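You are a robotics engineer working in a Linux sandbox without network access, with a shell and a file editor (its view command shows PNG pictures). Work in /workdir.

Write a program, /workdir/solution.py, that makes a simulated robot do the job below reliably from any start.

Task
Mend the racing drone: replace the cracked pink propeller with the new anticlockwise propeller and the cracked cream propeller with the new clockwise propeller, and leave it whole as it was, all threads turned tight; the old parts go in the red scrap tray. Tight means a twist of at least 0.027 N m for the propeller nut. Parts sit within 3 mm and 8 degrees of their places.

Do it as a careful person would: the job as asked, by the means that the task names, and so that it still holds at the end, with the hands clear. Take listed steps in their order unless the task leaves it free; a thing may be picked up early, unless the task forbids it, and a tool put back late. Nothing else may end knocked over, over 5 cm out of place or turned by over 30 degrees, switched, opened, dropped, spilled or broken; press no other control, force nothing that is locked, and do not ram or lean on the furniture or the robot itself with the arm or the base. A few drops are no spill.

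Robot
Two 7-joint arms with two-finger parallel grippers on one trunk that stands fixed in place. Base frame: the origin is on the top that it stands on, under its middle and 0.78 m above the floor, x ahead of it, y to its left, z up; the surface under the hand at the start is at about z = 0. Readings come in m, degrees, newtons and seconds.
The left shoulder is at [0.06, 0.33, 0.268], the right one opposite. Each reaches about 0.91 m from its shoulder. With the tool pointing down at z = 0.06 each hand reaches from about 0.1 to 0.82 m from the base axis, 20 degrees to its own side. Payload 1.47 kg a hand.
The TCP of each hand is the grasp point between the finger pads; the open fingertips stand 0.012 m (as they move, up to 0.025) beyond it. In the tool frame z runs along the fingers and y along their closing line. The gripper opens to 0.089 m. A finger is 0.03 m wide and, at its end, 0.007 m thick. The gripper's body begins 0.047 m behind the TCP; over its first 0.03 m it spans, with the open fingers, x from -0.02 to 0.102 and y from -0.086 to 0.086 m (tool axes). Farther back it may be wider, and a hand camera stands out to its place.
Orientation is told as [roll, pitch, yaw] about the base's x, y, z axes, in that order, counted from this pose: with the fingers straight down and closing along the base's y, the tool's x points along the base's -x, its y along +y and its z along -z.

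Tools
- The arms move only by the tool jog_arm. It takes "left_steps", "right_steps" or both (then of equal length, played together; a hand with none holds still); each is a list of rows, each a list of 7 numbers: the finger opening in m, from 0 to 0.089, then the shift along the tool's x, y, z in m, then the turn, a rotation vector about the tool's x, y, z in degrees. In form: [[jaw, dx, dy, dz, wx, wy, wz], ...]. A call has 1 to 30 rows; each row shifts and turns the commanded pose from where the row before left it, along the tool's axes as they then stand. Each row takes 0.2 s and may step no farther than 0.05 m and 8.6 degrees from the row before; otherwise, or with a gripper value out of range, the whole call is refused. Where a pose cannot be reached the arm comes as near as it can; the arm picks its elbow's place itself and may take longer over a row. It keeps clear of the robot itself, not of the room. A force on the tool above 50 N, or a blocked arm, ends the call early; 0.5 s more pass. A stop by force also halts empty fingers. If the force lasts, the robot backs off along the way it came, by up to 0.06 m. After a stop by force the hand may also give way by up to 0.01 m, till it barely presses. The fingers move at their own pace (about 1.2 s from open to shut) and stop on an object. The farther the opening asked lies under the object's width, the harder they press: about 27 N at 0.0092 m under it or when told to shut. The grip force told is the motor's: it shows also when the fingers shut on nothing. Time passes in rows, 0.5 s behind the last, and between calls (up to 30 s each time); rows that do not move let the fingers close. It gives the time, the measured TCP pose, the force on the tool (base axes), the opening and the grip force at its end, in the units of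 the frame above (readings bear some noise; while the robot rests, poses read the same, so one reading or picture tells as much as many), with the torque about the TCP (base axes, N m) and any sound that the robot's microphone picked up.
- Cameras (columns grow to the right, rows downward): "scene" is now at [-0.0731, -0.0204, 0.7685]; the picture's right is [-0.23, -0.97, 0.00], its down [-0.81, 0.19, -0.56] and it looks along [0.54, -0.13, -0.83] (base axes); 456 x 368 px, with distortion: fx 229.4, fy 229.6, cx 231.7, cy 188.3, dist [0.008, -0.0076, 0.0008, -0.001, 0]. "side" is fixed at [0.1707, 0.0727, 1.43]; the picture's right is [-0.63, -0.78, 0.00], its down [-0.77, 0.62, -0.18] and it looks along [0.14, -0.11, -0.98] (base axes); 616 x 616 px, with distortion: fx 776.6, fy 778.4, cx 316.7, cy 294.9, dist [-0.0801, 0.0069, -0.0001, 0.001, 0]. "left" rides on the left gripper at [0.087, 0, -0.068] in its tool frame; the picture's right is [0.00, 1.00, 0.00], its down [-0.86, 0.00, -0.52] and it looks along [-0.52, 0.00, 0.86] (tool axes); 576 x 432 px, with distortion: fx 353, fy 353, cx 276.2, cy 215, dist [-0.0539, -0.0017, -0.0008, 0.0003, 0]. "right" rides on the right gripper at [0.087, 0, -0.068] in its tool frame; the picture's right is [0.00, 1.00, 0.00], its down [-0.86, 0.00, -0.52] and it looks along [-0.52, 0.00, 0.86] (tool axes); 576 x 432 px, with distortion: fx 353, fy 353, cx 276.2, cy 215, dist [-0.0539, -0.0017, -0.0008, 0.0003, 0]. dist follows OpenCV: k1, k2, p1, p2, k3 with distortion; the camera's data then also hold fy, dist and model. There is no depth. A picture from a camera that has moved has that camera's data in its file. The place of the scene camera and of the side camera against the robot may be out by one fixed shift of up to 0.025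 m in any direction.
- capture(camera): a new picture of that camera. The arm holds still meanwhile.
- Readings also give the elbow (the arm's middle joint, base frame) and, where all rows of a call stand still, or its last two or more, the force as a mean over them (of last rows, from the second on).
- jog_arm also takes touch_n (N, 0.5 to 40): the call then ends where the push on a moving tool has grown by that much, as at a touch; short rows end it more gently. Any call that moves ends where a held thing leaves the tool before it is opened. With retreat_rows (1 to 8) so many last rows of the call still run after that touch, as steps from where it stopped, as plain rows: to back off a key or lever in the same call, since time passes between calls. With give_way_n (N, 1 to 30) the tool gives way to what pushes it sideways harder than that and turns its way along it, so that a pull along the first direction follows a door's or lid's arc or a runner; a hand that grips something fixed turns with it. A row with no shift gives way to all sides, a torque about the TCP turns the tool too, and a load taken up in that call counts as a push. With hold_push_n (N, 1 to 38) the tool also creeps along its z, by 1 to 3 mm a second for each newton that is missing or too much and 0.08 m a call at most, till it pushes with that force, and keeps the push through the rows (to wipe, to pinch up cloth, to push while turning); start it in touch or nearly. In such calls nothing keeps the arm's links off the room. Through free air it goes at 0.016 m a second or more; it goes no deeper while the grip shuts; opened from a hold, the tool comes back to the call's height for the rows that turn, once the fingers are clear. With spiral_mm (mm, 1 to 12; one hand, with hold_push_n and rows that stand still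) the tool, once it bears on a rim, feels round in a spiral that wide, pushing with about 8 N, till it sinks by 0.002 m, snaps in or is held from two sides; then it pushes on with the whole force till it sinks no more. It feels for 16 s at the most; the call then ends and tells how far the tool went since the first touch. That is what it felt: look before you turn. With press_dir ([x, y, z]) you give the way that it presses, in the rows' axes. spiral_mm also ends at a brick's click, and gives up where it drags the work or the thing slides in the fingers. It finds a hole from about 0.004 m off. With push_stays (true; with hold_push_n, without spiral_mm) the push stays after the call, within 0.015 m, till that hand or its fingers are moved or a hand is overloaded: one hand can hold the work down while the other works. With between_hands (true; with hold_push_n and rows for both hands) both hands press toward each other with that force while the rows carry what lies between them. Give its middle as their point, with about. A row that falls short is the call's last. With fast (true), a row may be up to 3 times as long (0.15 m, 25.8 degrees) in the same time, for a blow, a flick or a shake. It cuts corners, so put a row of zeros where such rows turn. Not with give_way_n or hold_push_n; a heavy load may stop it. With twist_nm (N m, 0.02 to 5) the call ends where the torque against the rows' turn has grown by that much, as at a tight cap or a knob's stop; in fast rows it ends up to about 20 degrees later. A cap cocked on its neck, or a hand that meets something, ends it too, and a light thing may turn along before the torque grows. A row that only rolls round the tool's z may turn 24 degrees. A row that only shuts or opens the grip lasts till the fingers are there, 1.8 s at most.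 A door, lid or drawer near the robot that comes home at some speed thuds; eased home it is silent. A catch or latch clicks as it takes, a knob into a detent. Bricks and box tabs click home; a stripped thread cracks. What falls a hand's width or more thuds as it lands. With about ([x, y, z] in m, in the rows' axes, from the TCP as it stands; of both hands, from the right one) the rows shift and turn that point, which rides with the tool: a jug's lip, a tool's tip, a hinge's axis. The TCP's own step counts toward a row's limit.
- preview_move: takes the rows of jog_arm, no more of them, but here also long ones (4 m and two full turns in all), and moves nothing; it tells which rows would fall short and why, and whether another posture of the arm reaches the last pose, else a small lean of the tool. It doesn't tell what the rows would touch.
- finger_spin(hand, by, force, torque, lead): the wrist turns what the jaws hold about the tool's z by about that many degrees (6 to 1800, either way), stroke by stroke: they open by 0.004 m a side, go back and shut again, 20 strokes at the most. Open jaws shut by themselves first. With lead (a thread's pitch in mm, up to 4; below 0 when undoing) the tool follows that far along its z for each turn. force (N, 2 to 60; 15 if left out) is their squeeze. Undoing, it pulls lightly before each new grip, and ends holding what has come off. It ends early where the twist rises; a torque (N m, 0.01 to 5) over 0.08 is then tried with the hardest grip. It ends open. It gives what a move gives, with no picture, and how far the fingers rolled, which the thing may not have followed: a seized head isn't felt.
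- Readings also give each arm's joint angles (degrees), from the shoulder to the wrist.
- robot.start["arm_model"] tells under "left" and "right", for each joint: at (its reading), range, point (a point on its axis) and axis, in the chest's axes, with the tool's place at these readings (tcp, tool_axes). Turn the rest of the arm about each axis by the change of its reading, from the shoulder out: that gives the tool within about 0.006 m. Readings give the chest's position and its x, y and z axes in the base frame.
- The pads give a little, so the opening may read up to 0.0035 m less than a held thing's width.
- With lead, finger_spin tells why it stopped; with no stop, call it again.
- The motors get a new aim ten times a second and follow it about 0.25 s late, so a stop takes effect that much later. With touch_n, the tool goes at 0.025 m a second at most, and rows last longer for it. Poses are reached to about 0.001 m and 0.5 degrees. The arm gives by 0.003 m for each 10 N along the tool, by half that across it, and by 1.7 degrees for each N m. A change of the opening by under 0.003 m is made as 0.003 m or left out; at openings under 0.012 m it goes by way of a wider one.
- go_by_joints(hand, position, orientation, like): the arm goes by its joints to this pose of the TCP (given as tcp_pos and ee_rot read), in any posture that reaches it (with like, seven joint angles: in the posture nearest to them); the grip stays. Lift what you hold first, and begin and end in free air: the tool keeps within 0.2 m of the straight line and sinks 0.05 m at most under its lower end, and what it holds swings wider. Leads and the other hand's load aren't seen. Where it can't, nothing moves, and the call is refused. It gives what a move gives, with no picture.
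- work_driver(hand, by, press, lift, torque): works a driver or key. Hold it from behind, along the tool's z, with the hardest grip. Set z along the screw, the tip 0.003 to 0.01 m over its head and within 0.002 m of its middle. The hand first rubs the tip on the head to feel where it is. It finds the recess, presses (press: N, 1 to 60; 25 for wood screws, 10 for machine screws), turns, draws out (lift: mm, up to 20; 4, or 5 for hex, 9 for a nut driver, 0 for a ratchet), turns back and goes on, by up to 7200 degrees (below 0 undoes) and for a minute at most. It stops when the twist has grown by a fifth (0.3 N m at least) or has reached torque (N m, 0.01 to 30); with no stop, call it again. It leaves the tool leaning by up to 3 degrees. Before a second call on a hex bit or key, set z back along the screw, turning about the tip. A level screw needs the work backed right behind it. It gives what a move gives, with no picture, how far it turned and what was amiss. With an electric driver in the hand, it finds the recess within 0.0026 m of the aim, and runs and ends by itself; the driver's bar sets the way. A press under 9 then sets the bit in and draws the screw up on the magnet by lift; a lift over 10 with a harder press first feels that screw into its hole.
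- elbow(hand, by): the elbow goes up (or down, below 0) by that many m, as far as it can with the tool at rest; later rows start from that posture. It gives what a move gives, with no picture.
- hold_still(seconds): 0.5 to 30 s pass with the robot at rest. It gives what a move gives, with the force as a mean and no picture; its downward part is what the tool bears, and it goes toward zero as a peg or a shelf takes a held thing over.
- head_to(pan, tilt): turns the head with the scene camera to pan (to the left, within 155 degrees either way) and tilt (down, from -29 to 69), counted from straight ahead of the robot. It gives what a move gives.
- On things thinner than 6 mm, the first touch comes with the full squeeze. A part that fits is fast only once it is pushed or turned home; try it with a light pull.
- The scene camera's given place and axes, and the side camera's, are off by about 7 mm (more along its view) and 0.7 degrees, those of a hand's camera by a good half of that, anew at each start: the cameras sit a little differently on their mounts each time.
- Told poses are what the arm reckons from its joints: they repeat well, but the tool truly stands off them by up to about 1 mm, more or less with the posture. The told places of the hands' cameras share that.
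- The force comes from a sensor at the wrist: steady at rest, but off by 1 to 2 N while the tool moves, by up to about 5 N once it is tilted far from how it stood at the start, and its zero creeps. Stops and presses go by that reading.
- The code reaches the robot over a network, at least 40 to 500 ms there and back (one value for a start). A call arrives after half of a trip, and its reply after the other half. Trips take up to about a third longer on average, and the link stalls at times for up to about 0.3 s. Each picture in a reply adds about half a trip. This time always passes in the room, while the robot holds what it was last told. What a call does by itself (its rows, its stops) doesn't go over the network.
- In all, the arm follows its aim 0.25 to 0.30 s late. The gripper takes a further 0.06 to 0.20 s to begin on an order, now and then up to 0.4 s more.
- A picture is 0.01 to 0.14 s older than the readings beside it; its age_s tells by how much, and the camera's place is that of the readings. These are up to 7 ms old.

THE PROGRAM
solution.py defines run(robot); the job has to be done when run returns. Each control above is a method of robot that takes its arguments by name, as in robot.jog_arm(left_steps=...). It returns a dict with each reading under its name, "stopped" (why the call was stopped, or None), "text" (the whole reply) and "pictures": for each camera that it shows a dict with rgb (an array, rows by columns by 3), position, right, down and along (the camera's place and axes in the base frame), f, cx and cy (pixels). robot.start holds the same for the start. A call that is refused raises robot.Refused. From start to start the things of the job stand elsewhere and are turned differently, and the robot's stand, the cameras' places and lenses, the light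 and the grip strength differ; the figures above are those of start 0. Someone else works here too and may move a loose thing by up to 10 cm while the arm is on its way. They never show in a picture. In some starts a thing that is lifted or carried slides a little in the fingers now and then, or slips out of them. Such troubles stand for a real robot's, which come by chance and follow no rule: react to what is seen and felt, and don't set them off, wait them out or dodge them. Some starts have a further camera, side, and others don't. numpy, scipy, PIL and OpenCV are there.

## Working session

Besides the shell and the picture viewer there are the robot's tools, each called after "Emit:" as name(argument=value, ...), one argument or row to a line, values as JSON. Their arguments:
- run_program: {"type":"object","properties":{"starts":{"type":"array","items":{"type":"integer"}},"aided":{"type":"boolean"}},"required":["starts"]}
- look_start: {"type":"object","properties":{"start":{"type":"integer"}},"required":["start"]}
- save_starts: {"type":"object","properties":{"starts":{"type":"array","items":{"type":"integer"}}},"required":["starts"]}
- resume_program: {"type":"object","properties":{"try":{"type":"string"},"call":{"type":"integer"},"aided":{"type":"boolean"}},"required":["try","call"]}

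Start 0 reads:
t: 0.0
left_tcp_pos: [0.4621, 0.0167, 0.3694]
left_ee_rot: [0.1, 0.1, -0.1]
left_ft_force: [0.0, 0.0, 0.0]
left_torque: [0.0, 0.0, 0.0]
left_width: 0.0889
left_grasp_force: 0.1
left_joint angles: [25.9, 7.4, 13.3, 85.0, -1.7, 87.9, -140.9]
left_elbow: [0.1338, 0.28, 0.5519]
right_tcp_pos: [0.4022, -0.4732, 0.3086]
right_ee_rot: [0.0, 0.1, 0.0]
right_ft_force: [0.0, 0.0, 0.0]
right_torque: [0.0, 0.0, 0.0]
right_width: 0.0889
right_grasp_force: 0.0
right_joint angles: [-59.9, -25.0, 30.4, 124.2, 12.6, 78.1, 145.5]
right_elbow: [0.0411, -0.245, 0.5531]
chest position: [0.0002, -0.0001, 0.2681]
chest axes: [[1.0, -0.0002, 0.0], [0.0002, 1.0, 0.0], [0.0, 0.0, 1.0]]
head pan, tilt: [-13.2, 56.2]
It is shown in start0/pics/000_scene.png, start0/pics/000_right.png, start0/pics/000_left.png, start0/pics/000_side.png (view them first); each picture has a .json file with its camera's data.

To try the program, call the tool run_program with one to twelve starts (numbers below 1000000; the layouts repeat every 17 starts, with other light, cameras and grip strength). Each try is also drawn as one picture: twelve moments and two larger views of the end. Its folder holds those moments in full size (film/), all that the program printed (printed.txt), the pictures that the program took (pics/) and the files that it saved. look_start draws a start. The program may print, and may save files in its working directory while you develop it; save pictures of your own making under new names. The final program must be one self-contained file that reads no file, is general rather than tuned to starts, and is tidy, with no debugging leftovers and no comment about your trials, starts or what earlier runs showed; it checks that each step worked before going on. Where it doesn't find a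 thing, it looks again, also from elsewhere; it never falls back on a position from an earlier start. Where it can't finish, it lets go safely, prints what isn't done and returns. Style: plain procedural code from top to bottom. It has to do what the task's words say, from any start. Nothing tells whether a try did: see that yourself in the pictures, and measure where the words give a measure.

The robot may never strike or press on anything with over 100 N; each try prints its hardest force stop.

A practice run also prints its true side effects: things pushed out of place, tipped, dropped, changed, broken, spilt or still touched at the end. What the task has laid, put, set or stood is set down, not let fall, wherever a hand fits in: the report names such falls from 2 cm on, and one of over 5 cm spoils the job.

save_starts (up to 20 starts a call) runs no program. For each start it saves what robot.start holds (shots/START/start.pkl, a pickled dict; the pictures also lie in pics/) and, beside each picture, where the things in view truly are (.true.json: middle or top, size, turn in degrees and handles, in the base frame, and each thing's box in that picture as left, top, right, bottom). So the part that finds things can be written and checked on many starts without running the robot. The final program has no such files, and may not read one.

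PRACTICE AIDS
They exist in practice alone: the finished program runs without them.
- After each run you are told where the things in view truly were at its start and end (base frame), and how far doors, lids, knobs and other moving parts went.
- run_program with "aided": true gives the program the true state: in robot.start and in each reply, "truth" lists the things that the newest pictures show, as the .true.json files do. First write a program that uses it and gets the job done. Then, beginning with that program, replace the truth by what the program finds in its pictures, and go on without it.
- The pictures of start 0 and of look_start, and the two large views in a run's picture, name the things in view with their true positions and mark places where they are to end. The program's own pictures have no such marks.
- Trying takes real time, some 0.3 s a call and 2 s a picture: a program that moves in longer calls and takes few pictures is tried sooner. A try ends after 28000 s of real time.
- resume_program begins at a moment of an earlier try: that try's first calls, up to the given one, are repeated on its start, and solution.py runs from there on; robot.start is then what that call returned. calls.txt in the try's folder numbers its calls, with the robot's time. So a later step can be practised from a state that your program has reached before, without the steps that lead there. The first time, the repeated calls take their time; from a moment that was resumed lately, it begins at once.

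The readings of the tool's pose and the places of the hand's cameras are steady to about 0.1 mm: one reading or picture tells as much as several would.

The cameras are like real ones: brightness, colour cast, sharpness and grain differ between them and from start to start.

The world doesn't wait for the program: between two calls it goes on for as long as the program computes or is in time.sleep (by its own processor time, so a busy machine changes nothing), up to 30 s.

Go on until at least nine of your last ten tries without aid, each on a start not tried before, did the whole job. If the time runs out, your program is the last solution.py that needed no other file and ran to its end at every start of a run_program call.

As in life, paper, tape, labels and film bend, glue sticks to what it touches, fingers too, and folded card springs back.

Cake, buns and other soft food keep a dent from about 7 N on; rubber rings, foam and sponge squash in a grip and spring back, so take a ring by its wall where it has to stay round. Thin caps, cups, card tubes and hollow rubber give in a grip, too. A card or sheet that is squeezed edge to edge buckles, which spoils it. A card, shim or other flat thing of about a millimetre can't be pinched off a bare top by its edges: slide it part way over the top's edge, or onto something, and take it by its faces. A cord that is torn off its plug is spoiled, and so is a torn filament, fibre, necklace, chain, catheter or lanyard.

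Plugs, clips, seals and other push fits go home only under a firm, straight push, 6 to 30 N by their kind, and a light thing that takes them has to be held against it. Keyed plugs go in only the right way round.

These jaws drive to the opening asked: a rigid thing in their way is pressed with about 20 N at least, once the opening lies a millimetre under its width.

```bash
cd /workdir; ls -laR . | head -50; for f in start0/pics/*.json; do echo $f; cat $f; echo; done; nproc; free -g; python3 -V; pip list 2>/dev/null
```

```text
.:
total 16
drwxr-xr-x  4 agent agent 4096 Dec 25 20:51 .
drwxr-xr-x 22 root  root  4096 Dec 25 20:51 ..
drwxr-xr-x  2 agent agent 4096 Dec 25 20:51 pics
drwxr-xr-x  3 agent agent 4096 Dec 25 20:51 start0

./pics:
total 8
drwxr-xr-x 2 agent agent 4096 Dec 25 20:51 .
drwxr-xr-x 4 agent agent 4096 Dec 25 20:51 ..

./start0:
total 12
drwxr-xr-x 3 agent agent 4096 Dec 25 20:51 .
drwxr-xr-x 4 agent agent 4096 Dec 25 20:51 ..
drwxr-xr-x 2 agent agent 4096 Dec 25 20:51 pics

./start0/pics:
total 1628
drwxr-xr-x 2 agent agent   4096 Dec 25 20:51 .
drwxr-xr-x 3 agent agent   4096 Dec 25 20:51 ..
-rw-r--r-- 1 agent agent    273 Jan  1  1970 000_left.json
-rw-r--r-- 1 agent agent 389729 Jan  1  1970 000_left.png
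-rw-r--r-- 1 agent agent    275 Jan  1  1970 000_right.json
-rw-r--r-- 1 agent agent 387303 Jan  1  1970 000_right.png
-rw-r--r-- 1 agent agent    275 Jan  1  1970 000_scene.json
-rw-r--r-- 1 agent agent 276448 Jan  1  1970 000_scene.png
-rw-r--r-- 1 agent agent    273 Jan  1  1970 000_side.json
-rw-r--r-- 1 agent agent 581096 Jan  1  1970 000_side.png
start0/pics/000_left.json
{"position": [0.3757, 0.0164, 0.4382], "right": [0.0013, 1.0, 0.0015], "down": [0.857, -0.002, 0.5152], "along": [0.5152, 0.0007, -0.8571], "f": 353.0, "cx": 276.2, "cy": 215.0, "fy": 353.0, "dist": [-0.0539, -0.0017, -0.0008, 0.0003, 0], "model": "radial", "age_s": 0.108}
start0/pics/000_right.json
{"position": [0.316, -0.4717, 0.3748], "right": [0.0004, 1.0, 0.0006], "down": [0.8566, -0.0007, 0.5161], "along": [0.5161, 0.0003, -0.8565], "f": 353.0, "cx": 276.2, "cy": 215.0, "fy": 353.0, "dist": [-0.0539, -0.0017, -0.0008, 0.0003, 0], "model": "radial", "age_s": 0.092}
start0/pics/000_scene.json
{"position": [-0.0731, -0.0204, 0.7685], "right": [-0.2285, -0.9735, 0.0], "down": [-0.8093, 0.19, -0.5558], "along": [0.5411, -0.127, -0.8313], "f": 229.4, "cx": 231.7, "cy": 188.3, "fy": 229.6, "dist": [0.008, -0.0076, 0.0008, -0.001, 0], "model": "radial", "age_s": 0.116}
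start0/pics/000_side.json
{"position": [0.1707, 0.0727, 1.43], "right": [-0.6282, -0.7781, 0.0], "down": [-0.765, 0.6176, -0.1825], "along": [0.142, -0.1147, -0.9832], "f": 776.6, "cx": 316.7, "cy": 294.9, "fy": 778.4, "dist": [-0.0801, 0.0069, -0.0001, 0.001, 0], "model": "radial", "age_s": 0.109}
2
               total        used        free      shared  buff/cache   available
Mem:               3           0           3           0           0           3
Swap:              0           0           0
Python 3.13.15
```

View /workdir/start0/pics/000_scene.png

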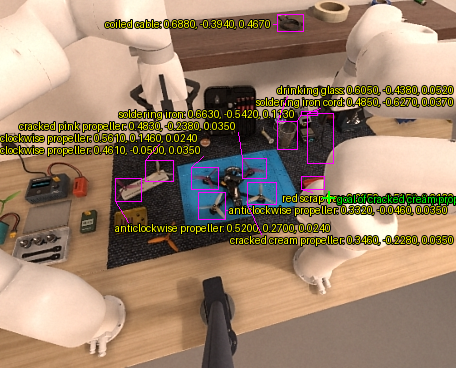

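View /workdir/start0/pics/000_right.png

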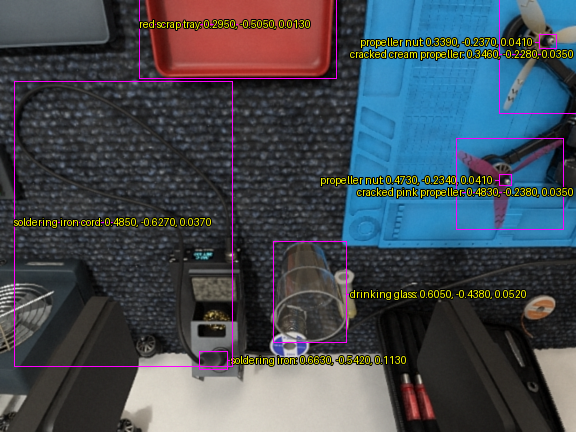

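View /workdir/start0/pics/000_left.png

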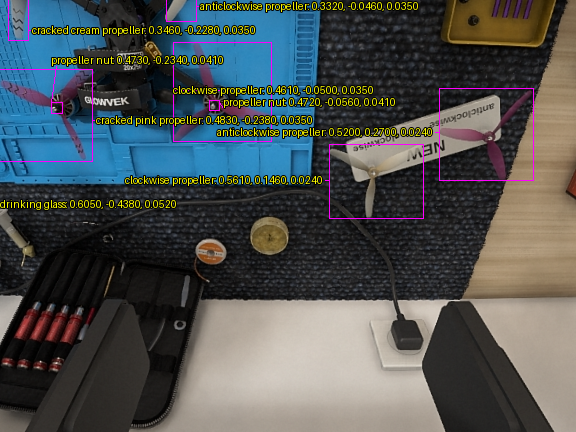

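View /workdir/start0/pics/000_side.png

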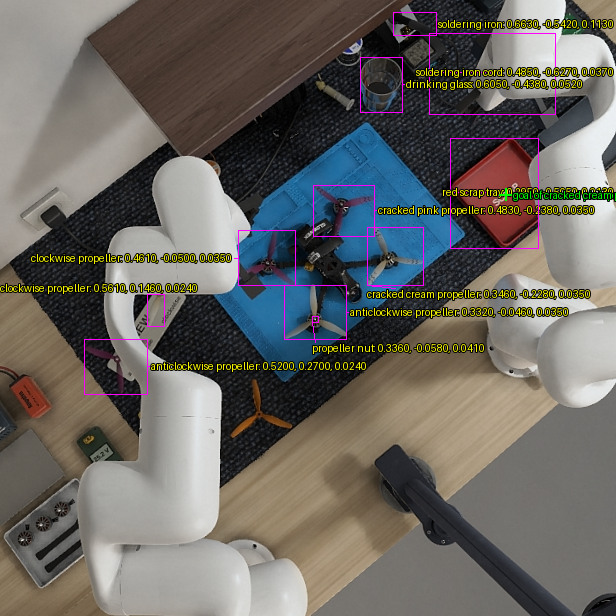

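Emit:
save_starts(
  starts=[0,1,2,3,4,5,6,7,8,9,10,11,12,13,14,15,16],
)

```text
shots/0: start.pkl, pics/000_scene.true.json, pics/000_right.true.json, pics/000_left.true.json, pics/000_side.true.json
shots/1: start.pkl, pics/000_scene.true.json, pics/000_right.true.json, pics/000_left.true.json, pics/000_side.true.json
shots/2: start.pkl, pics/000_scene.true.json, pics/000_right.true.json, pics/000_left.true.json, pics/000_side.true.json
shots/3: start.pkl, pics/000_scene.true.json, pics/000_right.true.json, pics/000_left.true.json, pics/000_side.true.json
shots/4: start.pkl, pics/000_scene.true.json, pics/000_right.true.json, pics/000_left.true.json, pics/000_side.true.json
shots/5: start.pkl, pics/000_scene.true.json, pics/000_right.true.json, pics/000_left.true.json, pics/000_side.true.json
shots/6: start.pkl, pics/000_scene.true.json, pics/000_right.true.json, pics/000_left.true.json, pics/000_side.true.json
shots/7: start.pkl, pics/000_scene.true.json, pics/000_right.true.json, pics/000_left.true.json, pics/000_side.true.json
shots/8: start.pkl, pics/000_scene.true.json, pics/000_right.true.json, pics/000_left.true.json, pics/000_side.true.json
shots/9: start.pkl, pics/000_scene.true.json, pics/000_right.true.json, pics/000_left.true.json, pics/000_side.true.json
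shots/10: start.pkl, pics/000_scene.true.json, pics/000_right.true.json, pics/000_left.true.json, pics/000_side.true.json
shots/11: start.pkl, pics/000_scene.true.json, pics/000_right.true.json, pics/000_left.true.json, pics/000_side.true.json
shots/12: start.pkl, pics/000_scene.true.json, pics/000_right.true.json, pics/000_left.true.json, pics/000_side.true.json
shots/13: start.pkl, pics/000_scene.true.json, pics/000_right.true.json, pics/000_left.true.json, pics/000_side.true.json
shots/14: start.pkl, pics/000_scene.true.json, pics/000_right.true.json, pics/000_left.true.json, pics/000_side.true.json
shots/15: start.pkl, pics/000_scene.true.json, pics/000_right.true.json, pics/000_left.true.json, pics/000_side.true.json
shots/16: start.pkl, pics/000_scene.true.json, pics/000_right.true.json, pics/000_left.true.json, pics/000_side.true.json
```

```bash
cd /workdir; ls -la shots/0 shots/0/pics; cat shots/0/pics/000_side.true.json; echo; python3 -c "
import pickle
d=pickle.load(open('shots/0/start.pkl','rb'))
for k,v in d.items():
    if k=='pictures':
        for c,p in v.items(): print(c,{kk:(vv if kk!='rgb' else vv.shape) for kk,vv in p.items()})
    else: print(k,':',v)
"; python3 -c "import cv2,scipy,numpy,PIL;print(cv2.__version__,scipy.__version__,numpy.__version__,PIL.__version__)"
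```

```text
shots/0:
total 3080
drwxr-xr-x  3 agent agent    4096 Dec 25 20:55 .
drwxr-xr-x 19 agent agent    4096 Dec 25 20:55 ..
drwxr-xr-x  2 agent agent    4096 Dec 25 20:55 pics
-rw-r--r--  1 agent agent 3140263 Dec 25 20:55 start.pkl

shots/0/pics:
total 1600
drwxr-xr-x 2 agent agent   4096 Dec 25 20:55 .
drwxr-xr-x 3 agent agent   4096 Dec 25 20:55 ..
-rw-r--r-- 1 agent agent    273 Jan  1  1970 000_left.json
-rw-r--r-- 1 agent agent 379602 Jan  1  1970 000_left.png
-rw-r--r-- 1 agent agent   2656 Jan  1  1970 000_left.true.json
-rw-r--r-- 1 agent agent    275 Jan  1  1970 000_right.json
-rw-r--r-- 1 agent agent 377664 Jan  1  1970 000_right.png
-rw-r--r-- 1 agent agent   2634 Jan  1  1970 000_right.true.json
-rw-r--r-- 1 agent agent    275 Jan  1  1970 000_scene.json
-rw-r--r-- 1 agent agent 265946 Jan  1  1970 000_scene.png
-rw-r--r-- 1 agent agent   2724 Jan  1  1970 000_scene.true.json
-rw-r--r-- 1 agent agent    273 Jan  1  1970 000_side.json
-rw-r--r-- 1 agent agent 567623 Jan  1  1970 000_side.png
-rw-r--r-- 1 agent agent   2721 Jan  1  1970 000_side.true.json
{"time_s": 0.0, "things": [{"name": "clockwise propeller", "centre": [0.461, -0.05, 0.035], "size": [0.114, 0.106, 0.008], "yaw": -90.0, "tilt": 0, "foot_top_z": [0.031, 0.039], "box": [238, 230, 295, 285]}, {"name": "anticlockwise propeller", "centre": [0.52, 0.27, 0.024], "size": [0.108, 0.107, 0.008], "yaw": -70.0, "tilt": 0, "foot_top_z": [0.02, 0.028], "box": [84, 339, 147, 394]}, {"name": "anticlockwise propeller", "centre": [0.332, -0.046, 0.035], "size": [0.104, 0.113, 0.008], "yaw": -90.0, "tilt": 0, "foot_top_z": [0.031, 0.039], "box": [284, 285, 346, 339]}, {"name": "clockwise propeller", "centre": [0.561, 0.146, 0.024], "size": [0.108, 0.11, 0.008], "yaw": -70.0, "tilt": 0, "foot_top_z":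 [0.02, 0.028], "box": [147, 294, 164, 326]}, {"name": "propeller nut", "centre": [0.472, -0.056, 0.041], "size": [0.009, 0.008, 0.007], "yaw": -90.0, "tilt": 0, "foot_top_z": [0.037, 0.045]}, {"name": "propeller nut", "centre": [0.473, -0.234, 0.041], "size": [0.009, 0.008, 0.007], "yaw": -90.0, "tilt": 0, "foot_top_z": [0.037, 0.045]}, {"name": "propeller nut", "centre": [0.336, -0.058, 0.041], "size": [0.009, 0.008, 0.007], "yaw": -90.0, "tilt": 0, "foot_top_z": [0.037, 0.045], "box": [312, 316, 318, 322]}, {"name": "propeller nut", "centre": [0.339, -0.237, 0.041], "size": [0.009, 0.008, 0.007], "yaw": -90.0, "tilt": 0, "foot_top_z": [0.037, 0.045]}, {"name": "cracked pink propeller", "centre": [0.483, -0.238, 0.035], "size": [0.108, 0.107, 0.008], "yaw": -90.0, "tilt": 0, "foot_top_z": [0.031, 0.039], "box": [313, 185, 374, 236]}, {"name": "cracked cream propeller", "centre": [0.346, -0.228, 0.035], "size": [0.108, 0.11, 0.008], "yaw": -90.0, "tilt": 0, "foot_top_z": [0.031, 0.039], "box": [367, 227, 423, 285]}, {"name": "red scrap tray", "top": [0.295, -0.505, 0.004], "size": [0.15, 0.15], "yaw": -90.0}, {"name": "soldering iron", "centre": [0.663, -0.542, 0.113], "size": [0.017, 0.017, 0.188], "yaw": -91.0, "tilt": 53, "foot_top_z": [0.05, 0.177], "box": [393, 12, 436, 35]}, {"name": "red scrap tray", "centre": [0.295, -0.505, 0.013], "size": [0.16, 0.16, 0.025], "yaw": -90.0, "tilt": 0, "foot_top_z": [0.0, 0.025], "box": [450, 138, 538, 248]}, {"name": "soldering iron cord", "centre": [0.485, -0.627, 0.037], "corners": [[0.586, -0.54, 0.171], [0.519, -0.533, 0.016], [0.385, -0.715, 0.002], [0.448, -0.758, 0.003]], "top_z": 0.185, "box": [429, 33, 555, 114]}, {"name": "coiled cable", "centre": [0.688, -0.394, 0.467], "size": [0.112, 0.069, 0.014], "yaw": -4.0, "tilt":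 0, "foot_top_z": [0.46, 0.474]}, {"name": "drinking glass", "centre": [0.605, -0.438, 0.052], "size": [0.078, 0.076, 0.103], "yaw": -90.0, "tilt": 0, "foot_top_z": [0.0, 0.103], "box": [360, 57, 402, 112]}]}
stopped : None
text : t: 0.0
left_tcp_pos: [0.4621, 0.0167, 0.3694]
left_ee_rot: [0.1, 0.1, -0.1]
left_ft_force: [0.0, 0.0, 0.0]
left_torque: [0.0, 0.0, 0.0]
left_width: 0.0889
left_grasp_force: 0.1
left_joint angles: [25.9, 7.4, 13.3, 85.0, -1.7, 87.9, -140.9]
left_elbow: [0.1338, 0.28, 0.5519]
right_tcp_pos: [0.4022, -0.4732, 0.3086]
right_ee_rot: [0.0, 0.1, 0.0]
right_ft_force: [0.0, 0.0, 0.0]
right_torque: [0.0, 0.0, 0.0]
right_width: 0.0889
right_grasp_force: 0.0
right_joint angles: [-59.9, -25.0, 30.4, 124.2, 12.6, 78.1, 145.5]
right_elbow: [0.0411, -0.245, 0.5531]
chest position: [0.0002, -0.0001, 0.2681]
chest axes: [[1.0, -0.0002, 0.0], [0.0002, 1.0, 0.0], [0.0, 0.0, 1.0]]
head pan, tilt: [-13.2, 56.2]
t : 0.0
left_tcp_pos : [0.4621, 0.0167, 0.3694]
left_ee_rot : [0.1, 0.1, -0.1]
left_ft_force : [0.0, 0.0, 0.0]
left_torque : [0.0, 0.0, 0.0]
left_width : 0.0889
left_grasp_force : 0.1
left_joint angles : [25.9, 7.4, 13.3, 85.0, -1.7, 87.9, -140.9]
left_elbow : [0.1338, 0.28, 0.5519]
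right_tcp_pos : [0.4022, -0.4732, 0.3086]
right_ee_rot : [0.0, 0.1, 0.0]
right_ft_force : [0.0, 0.0, 0.0]
right_torque : [0.0, 0.0, 0.0]
right_width : 0.0889
right_grasp_force : 0.0
right_joint angles : [-59.9, -25.0, 30.4, 124.2, 12.6, 78.1, 145.5]
right_elbow : [0.0411, -0.245, 0.5531]
chest position : [0.0002, -0.0001, 0.2681]
chest axes : [[1.0, -0.0002, 0.0], [0.0002, 1.0, 0.0], [0.0, 0.0, 1.0]]
head pan, tilt : [-13.2, 56.2]
scene {'position': array([-0.0731, -0.0204,  0.7685]), 'right': array([-0.2285, -0.9735,  0.    ]), 'down': array([-0.8093,  0.19  , -0.5558]), 'along': array([ 0.5411, -0.127 , -0.8313]), 'f': 229.4, 'cx': 231.7, 'cy': 188.3, 'fy': 229.6, 'dist': array([ 0.008 , -0.0076,  0.0008, -0.001 ,  0.    ]), 'model': 'radial', 'age_s': 0.116, 'rgb': (368, 456, 3)}
right {'position': array([ 0.316 , -0.4717,  0.3748]), 'right': array([4.e-04, 1.e+00, 6.e-04]), 'down': array([ 8.566e-01, -7.000e-04,  5.161e-01]), 'along': array([ 5.161e-01,  3.000e-04, -8.565e-01]), 'f': 353.0, 'cx': 276.2, 'cy': 215.0, 'fy': 353.0, 'dist': array([-0.0539, -0.0017, -0.0008,  0.0003,  0.    ]), 'model': 'radial', 'age_s': 0.092, 'rgb': (432, 576, 3)}
left {'position': array([0.3757, 0.0164, 0.4382]), 'right': array([0.0013, 1.    , 0.0015]), 'down': array([ 0.857 , -0.002 ,  0.5152]), 'along': array([ 5.152e-01,  7.000e-04, -8.571e-01]), 'f': 353.0, 'cx': 276.2, 'cy': 215.0, 'fy': 353.0, 'dist': array([-0.0539, -0.0017, -0.0008,  0.0003,  0.    ]), 'model': 'radial', 'age_s': 0.108, 'rgb': (432, 576, 3)}
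side {'position': array([0.1707, 0.0727, 1.43  ]), 'right': array([-0.6282, -0.7781,  0.    ]), 'down': array([-0.765 ,  0.6176, -0.1825]), 'along': array([ 0.142 , -0.1147, -0.9832]), 'f': 776.6, 'cx': 316.7, 'cy': 294.9, 'fy': 778.4, 'dist': array([-0.0801,  0.0069, -0.0001,  0.001 ,  0.    ]), 'model': 'radial', 'age_s': 0.109, 'rgb': (616, 616, 3)}
arm_model : {'left': {'at': [25.92, 7.42, 13.27, 84.95, -1.68, 87.94, -140.91], 'range': [[-175.0, 175.0], [-116.0, 118.0], [-175.0, 175.0], [-3.0, 181.0], [-175.0, 175.0], [-95.0, 178.0], [-175.0, 175.0]], 'point': [[0.06, 0.33, 0.0], [0.06, 0.33, 0.0], [0.094, 0.3135, 0.2906], [0.1343, 0.2805, 0.284], [0.4035, 0.0644, 0.3484], [0.4035, 0.0644, 0.3484], [0.4623, 0.0165, 0.2513]], 'axis': [[0.0, 0.0, -1.0], [0.437, 0.8994, 0.0], [-0.1161, 0.0564, -0.9916], [0.6301, 0.7759, -0.0296], [-0.775, 0.6308, 0.0379], [0.6313, 0.7756, -0.0003], [0.0018, -0.001, 1.0]], 'slides': [False, False, False, False, False, False, False], 'tcp': [0.462, 0.0166, 0.1015], 'tool_axes': [[-1.0, 0.001, 0.0018], [0.001, 1.0, 0.001], [-0.0018, 0.001, -1.0]]}, 'right': {'at': [-59.91, -25.05, 30.44, 124.22, 12.63, 78.06, 145.46], 'range': [[-175.0, 175.0], [-116.0, 118.0], [-175.0, 175.0], [-3.0, 181.0], [-175.0, 175.0], [-95.0, 178.0], [-175.0, 175.0]], 'point': [[0.06, -0.33, 0.0], [0.06, -0.33, 0.0], [-0.0022, -0.2227, 0.2655], [0.0414, -0.2448, 0.2846], [0.3399, -0.4298, 0.2875], [0.3399, -0.4298, 0.2875], [0.4024, -0.4729, 0.1904]], 'axis': [[0.0, 0.0, 1.0], [0.8652, 0.5013, 0.0], [-0.2123, 0.3664, 0.9059], [0.5159, 0.8293, -0.2145], [0.8056, -0.5549, -0.2076], [0.5671, 0.8236, -0.0007], [-0.001, -0.0001, -1.0]], 'slides': [False, False, False, False, False, False, False], 'tcp': [0.4022, -0.4729, 0.0406], 'tool_axes': [[-1.0, 0.0002, 0.001], [0.0002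, 1.0, -0.0001], [-0.001, -0.0001, -1.0]]}}
4.12.0 1.16.1 2.3.5 12.3.0
```

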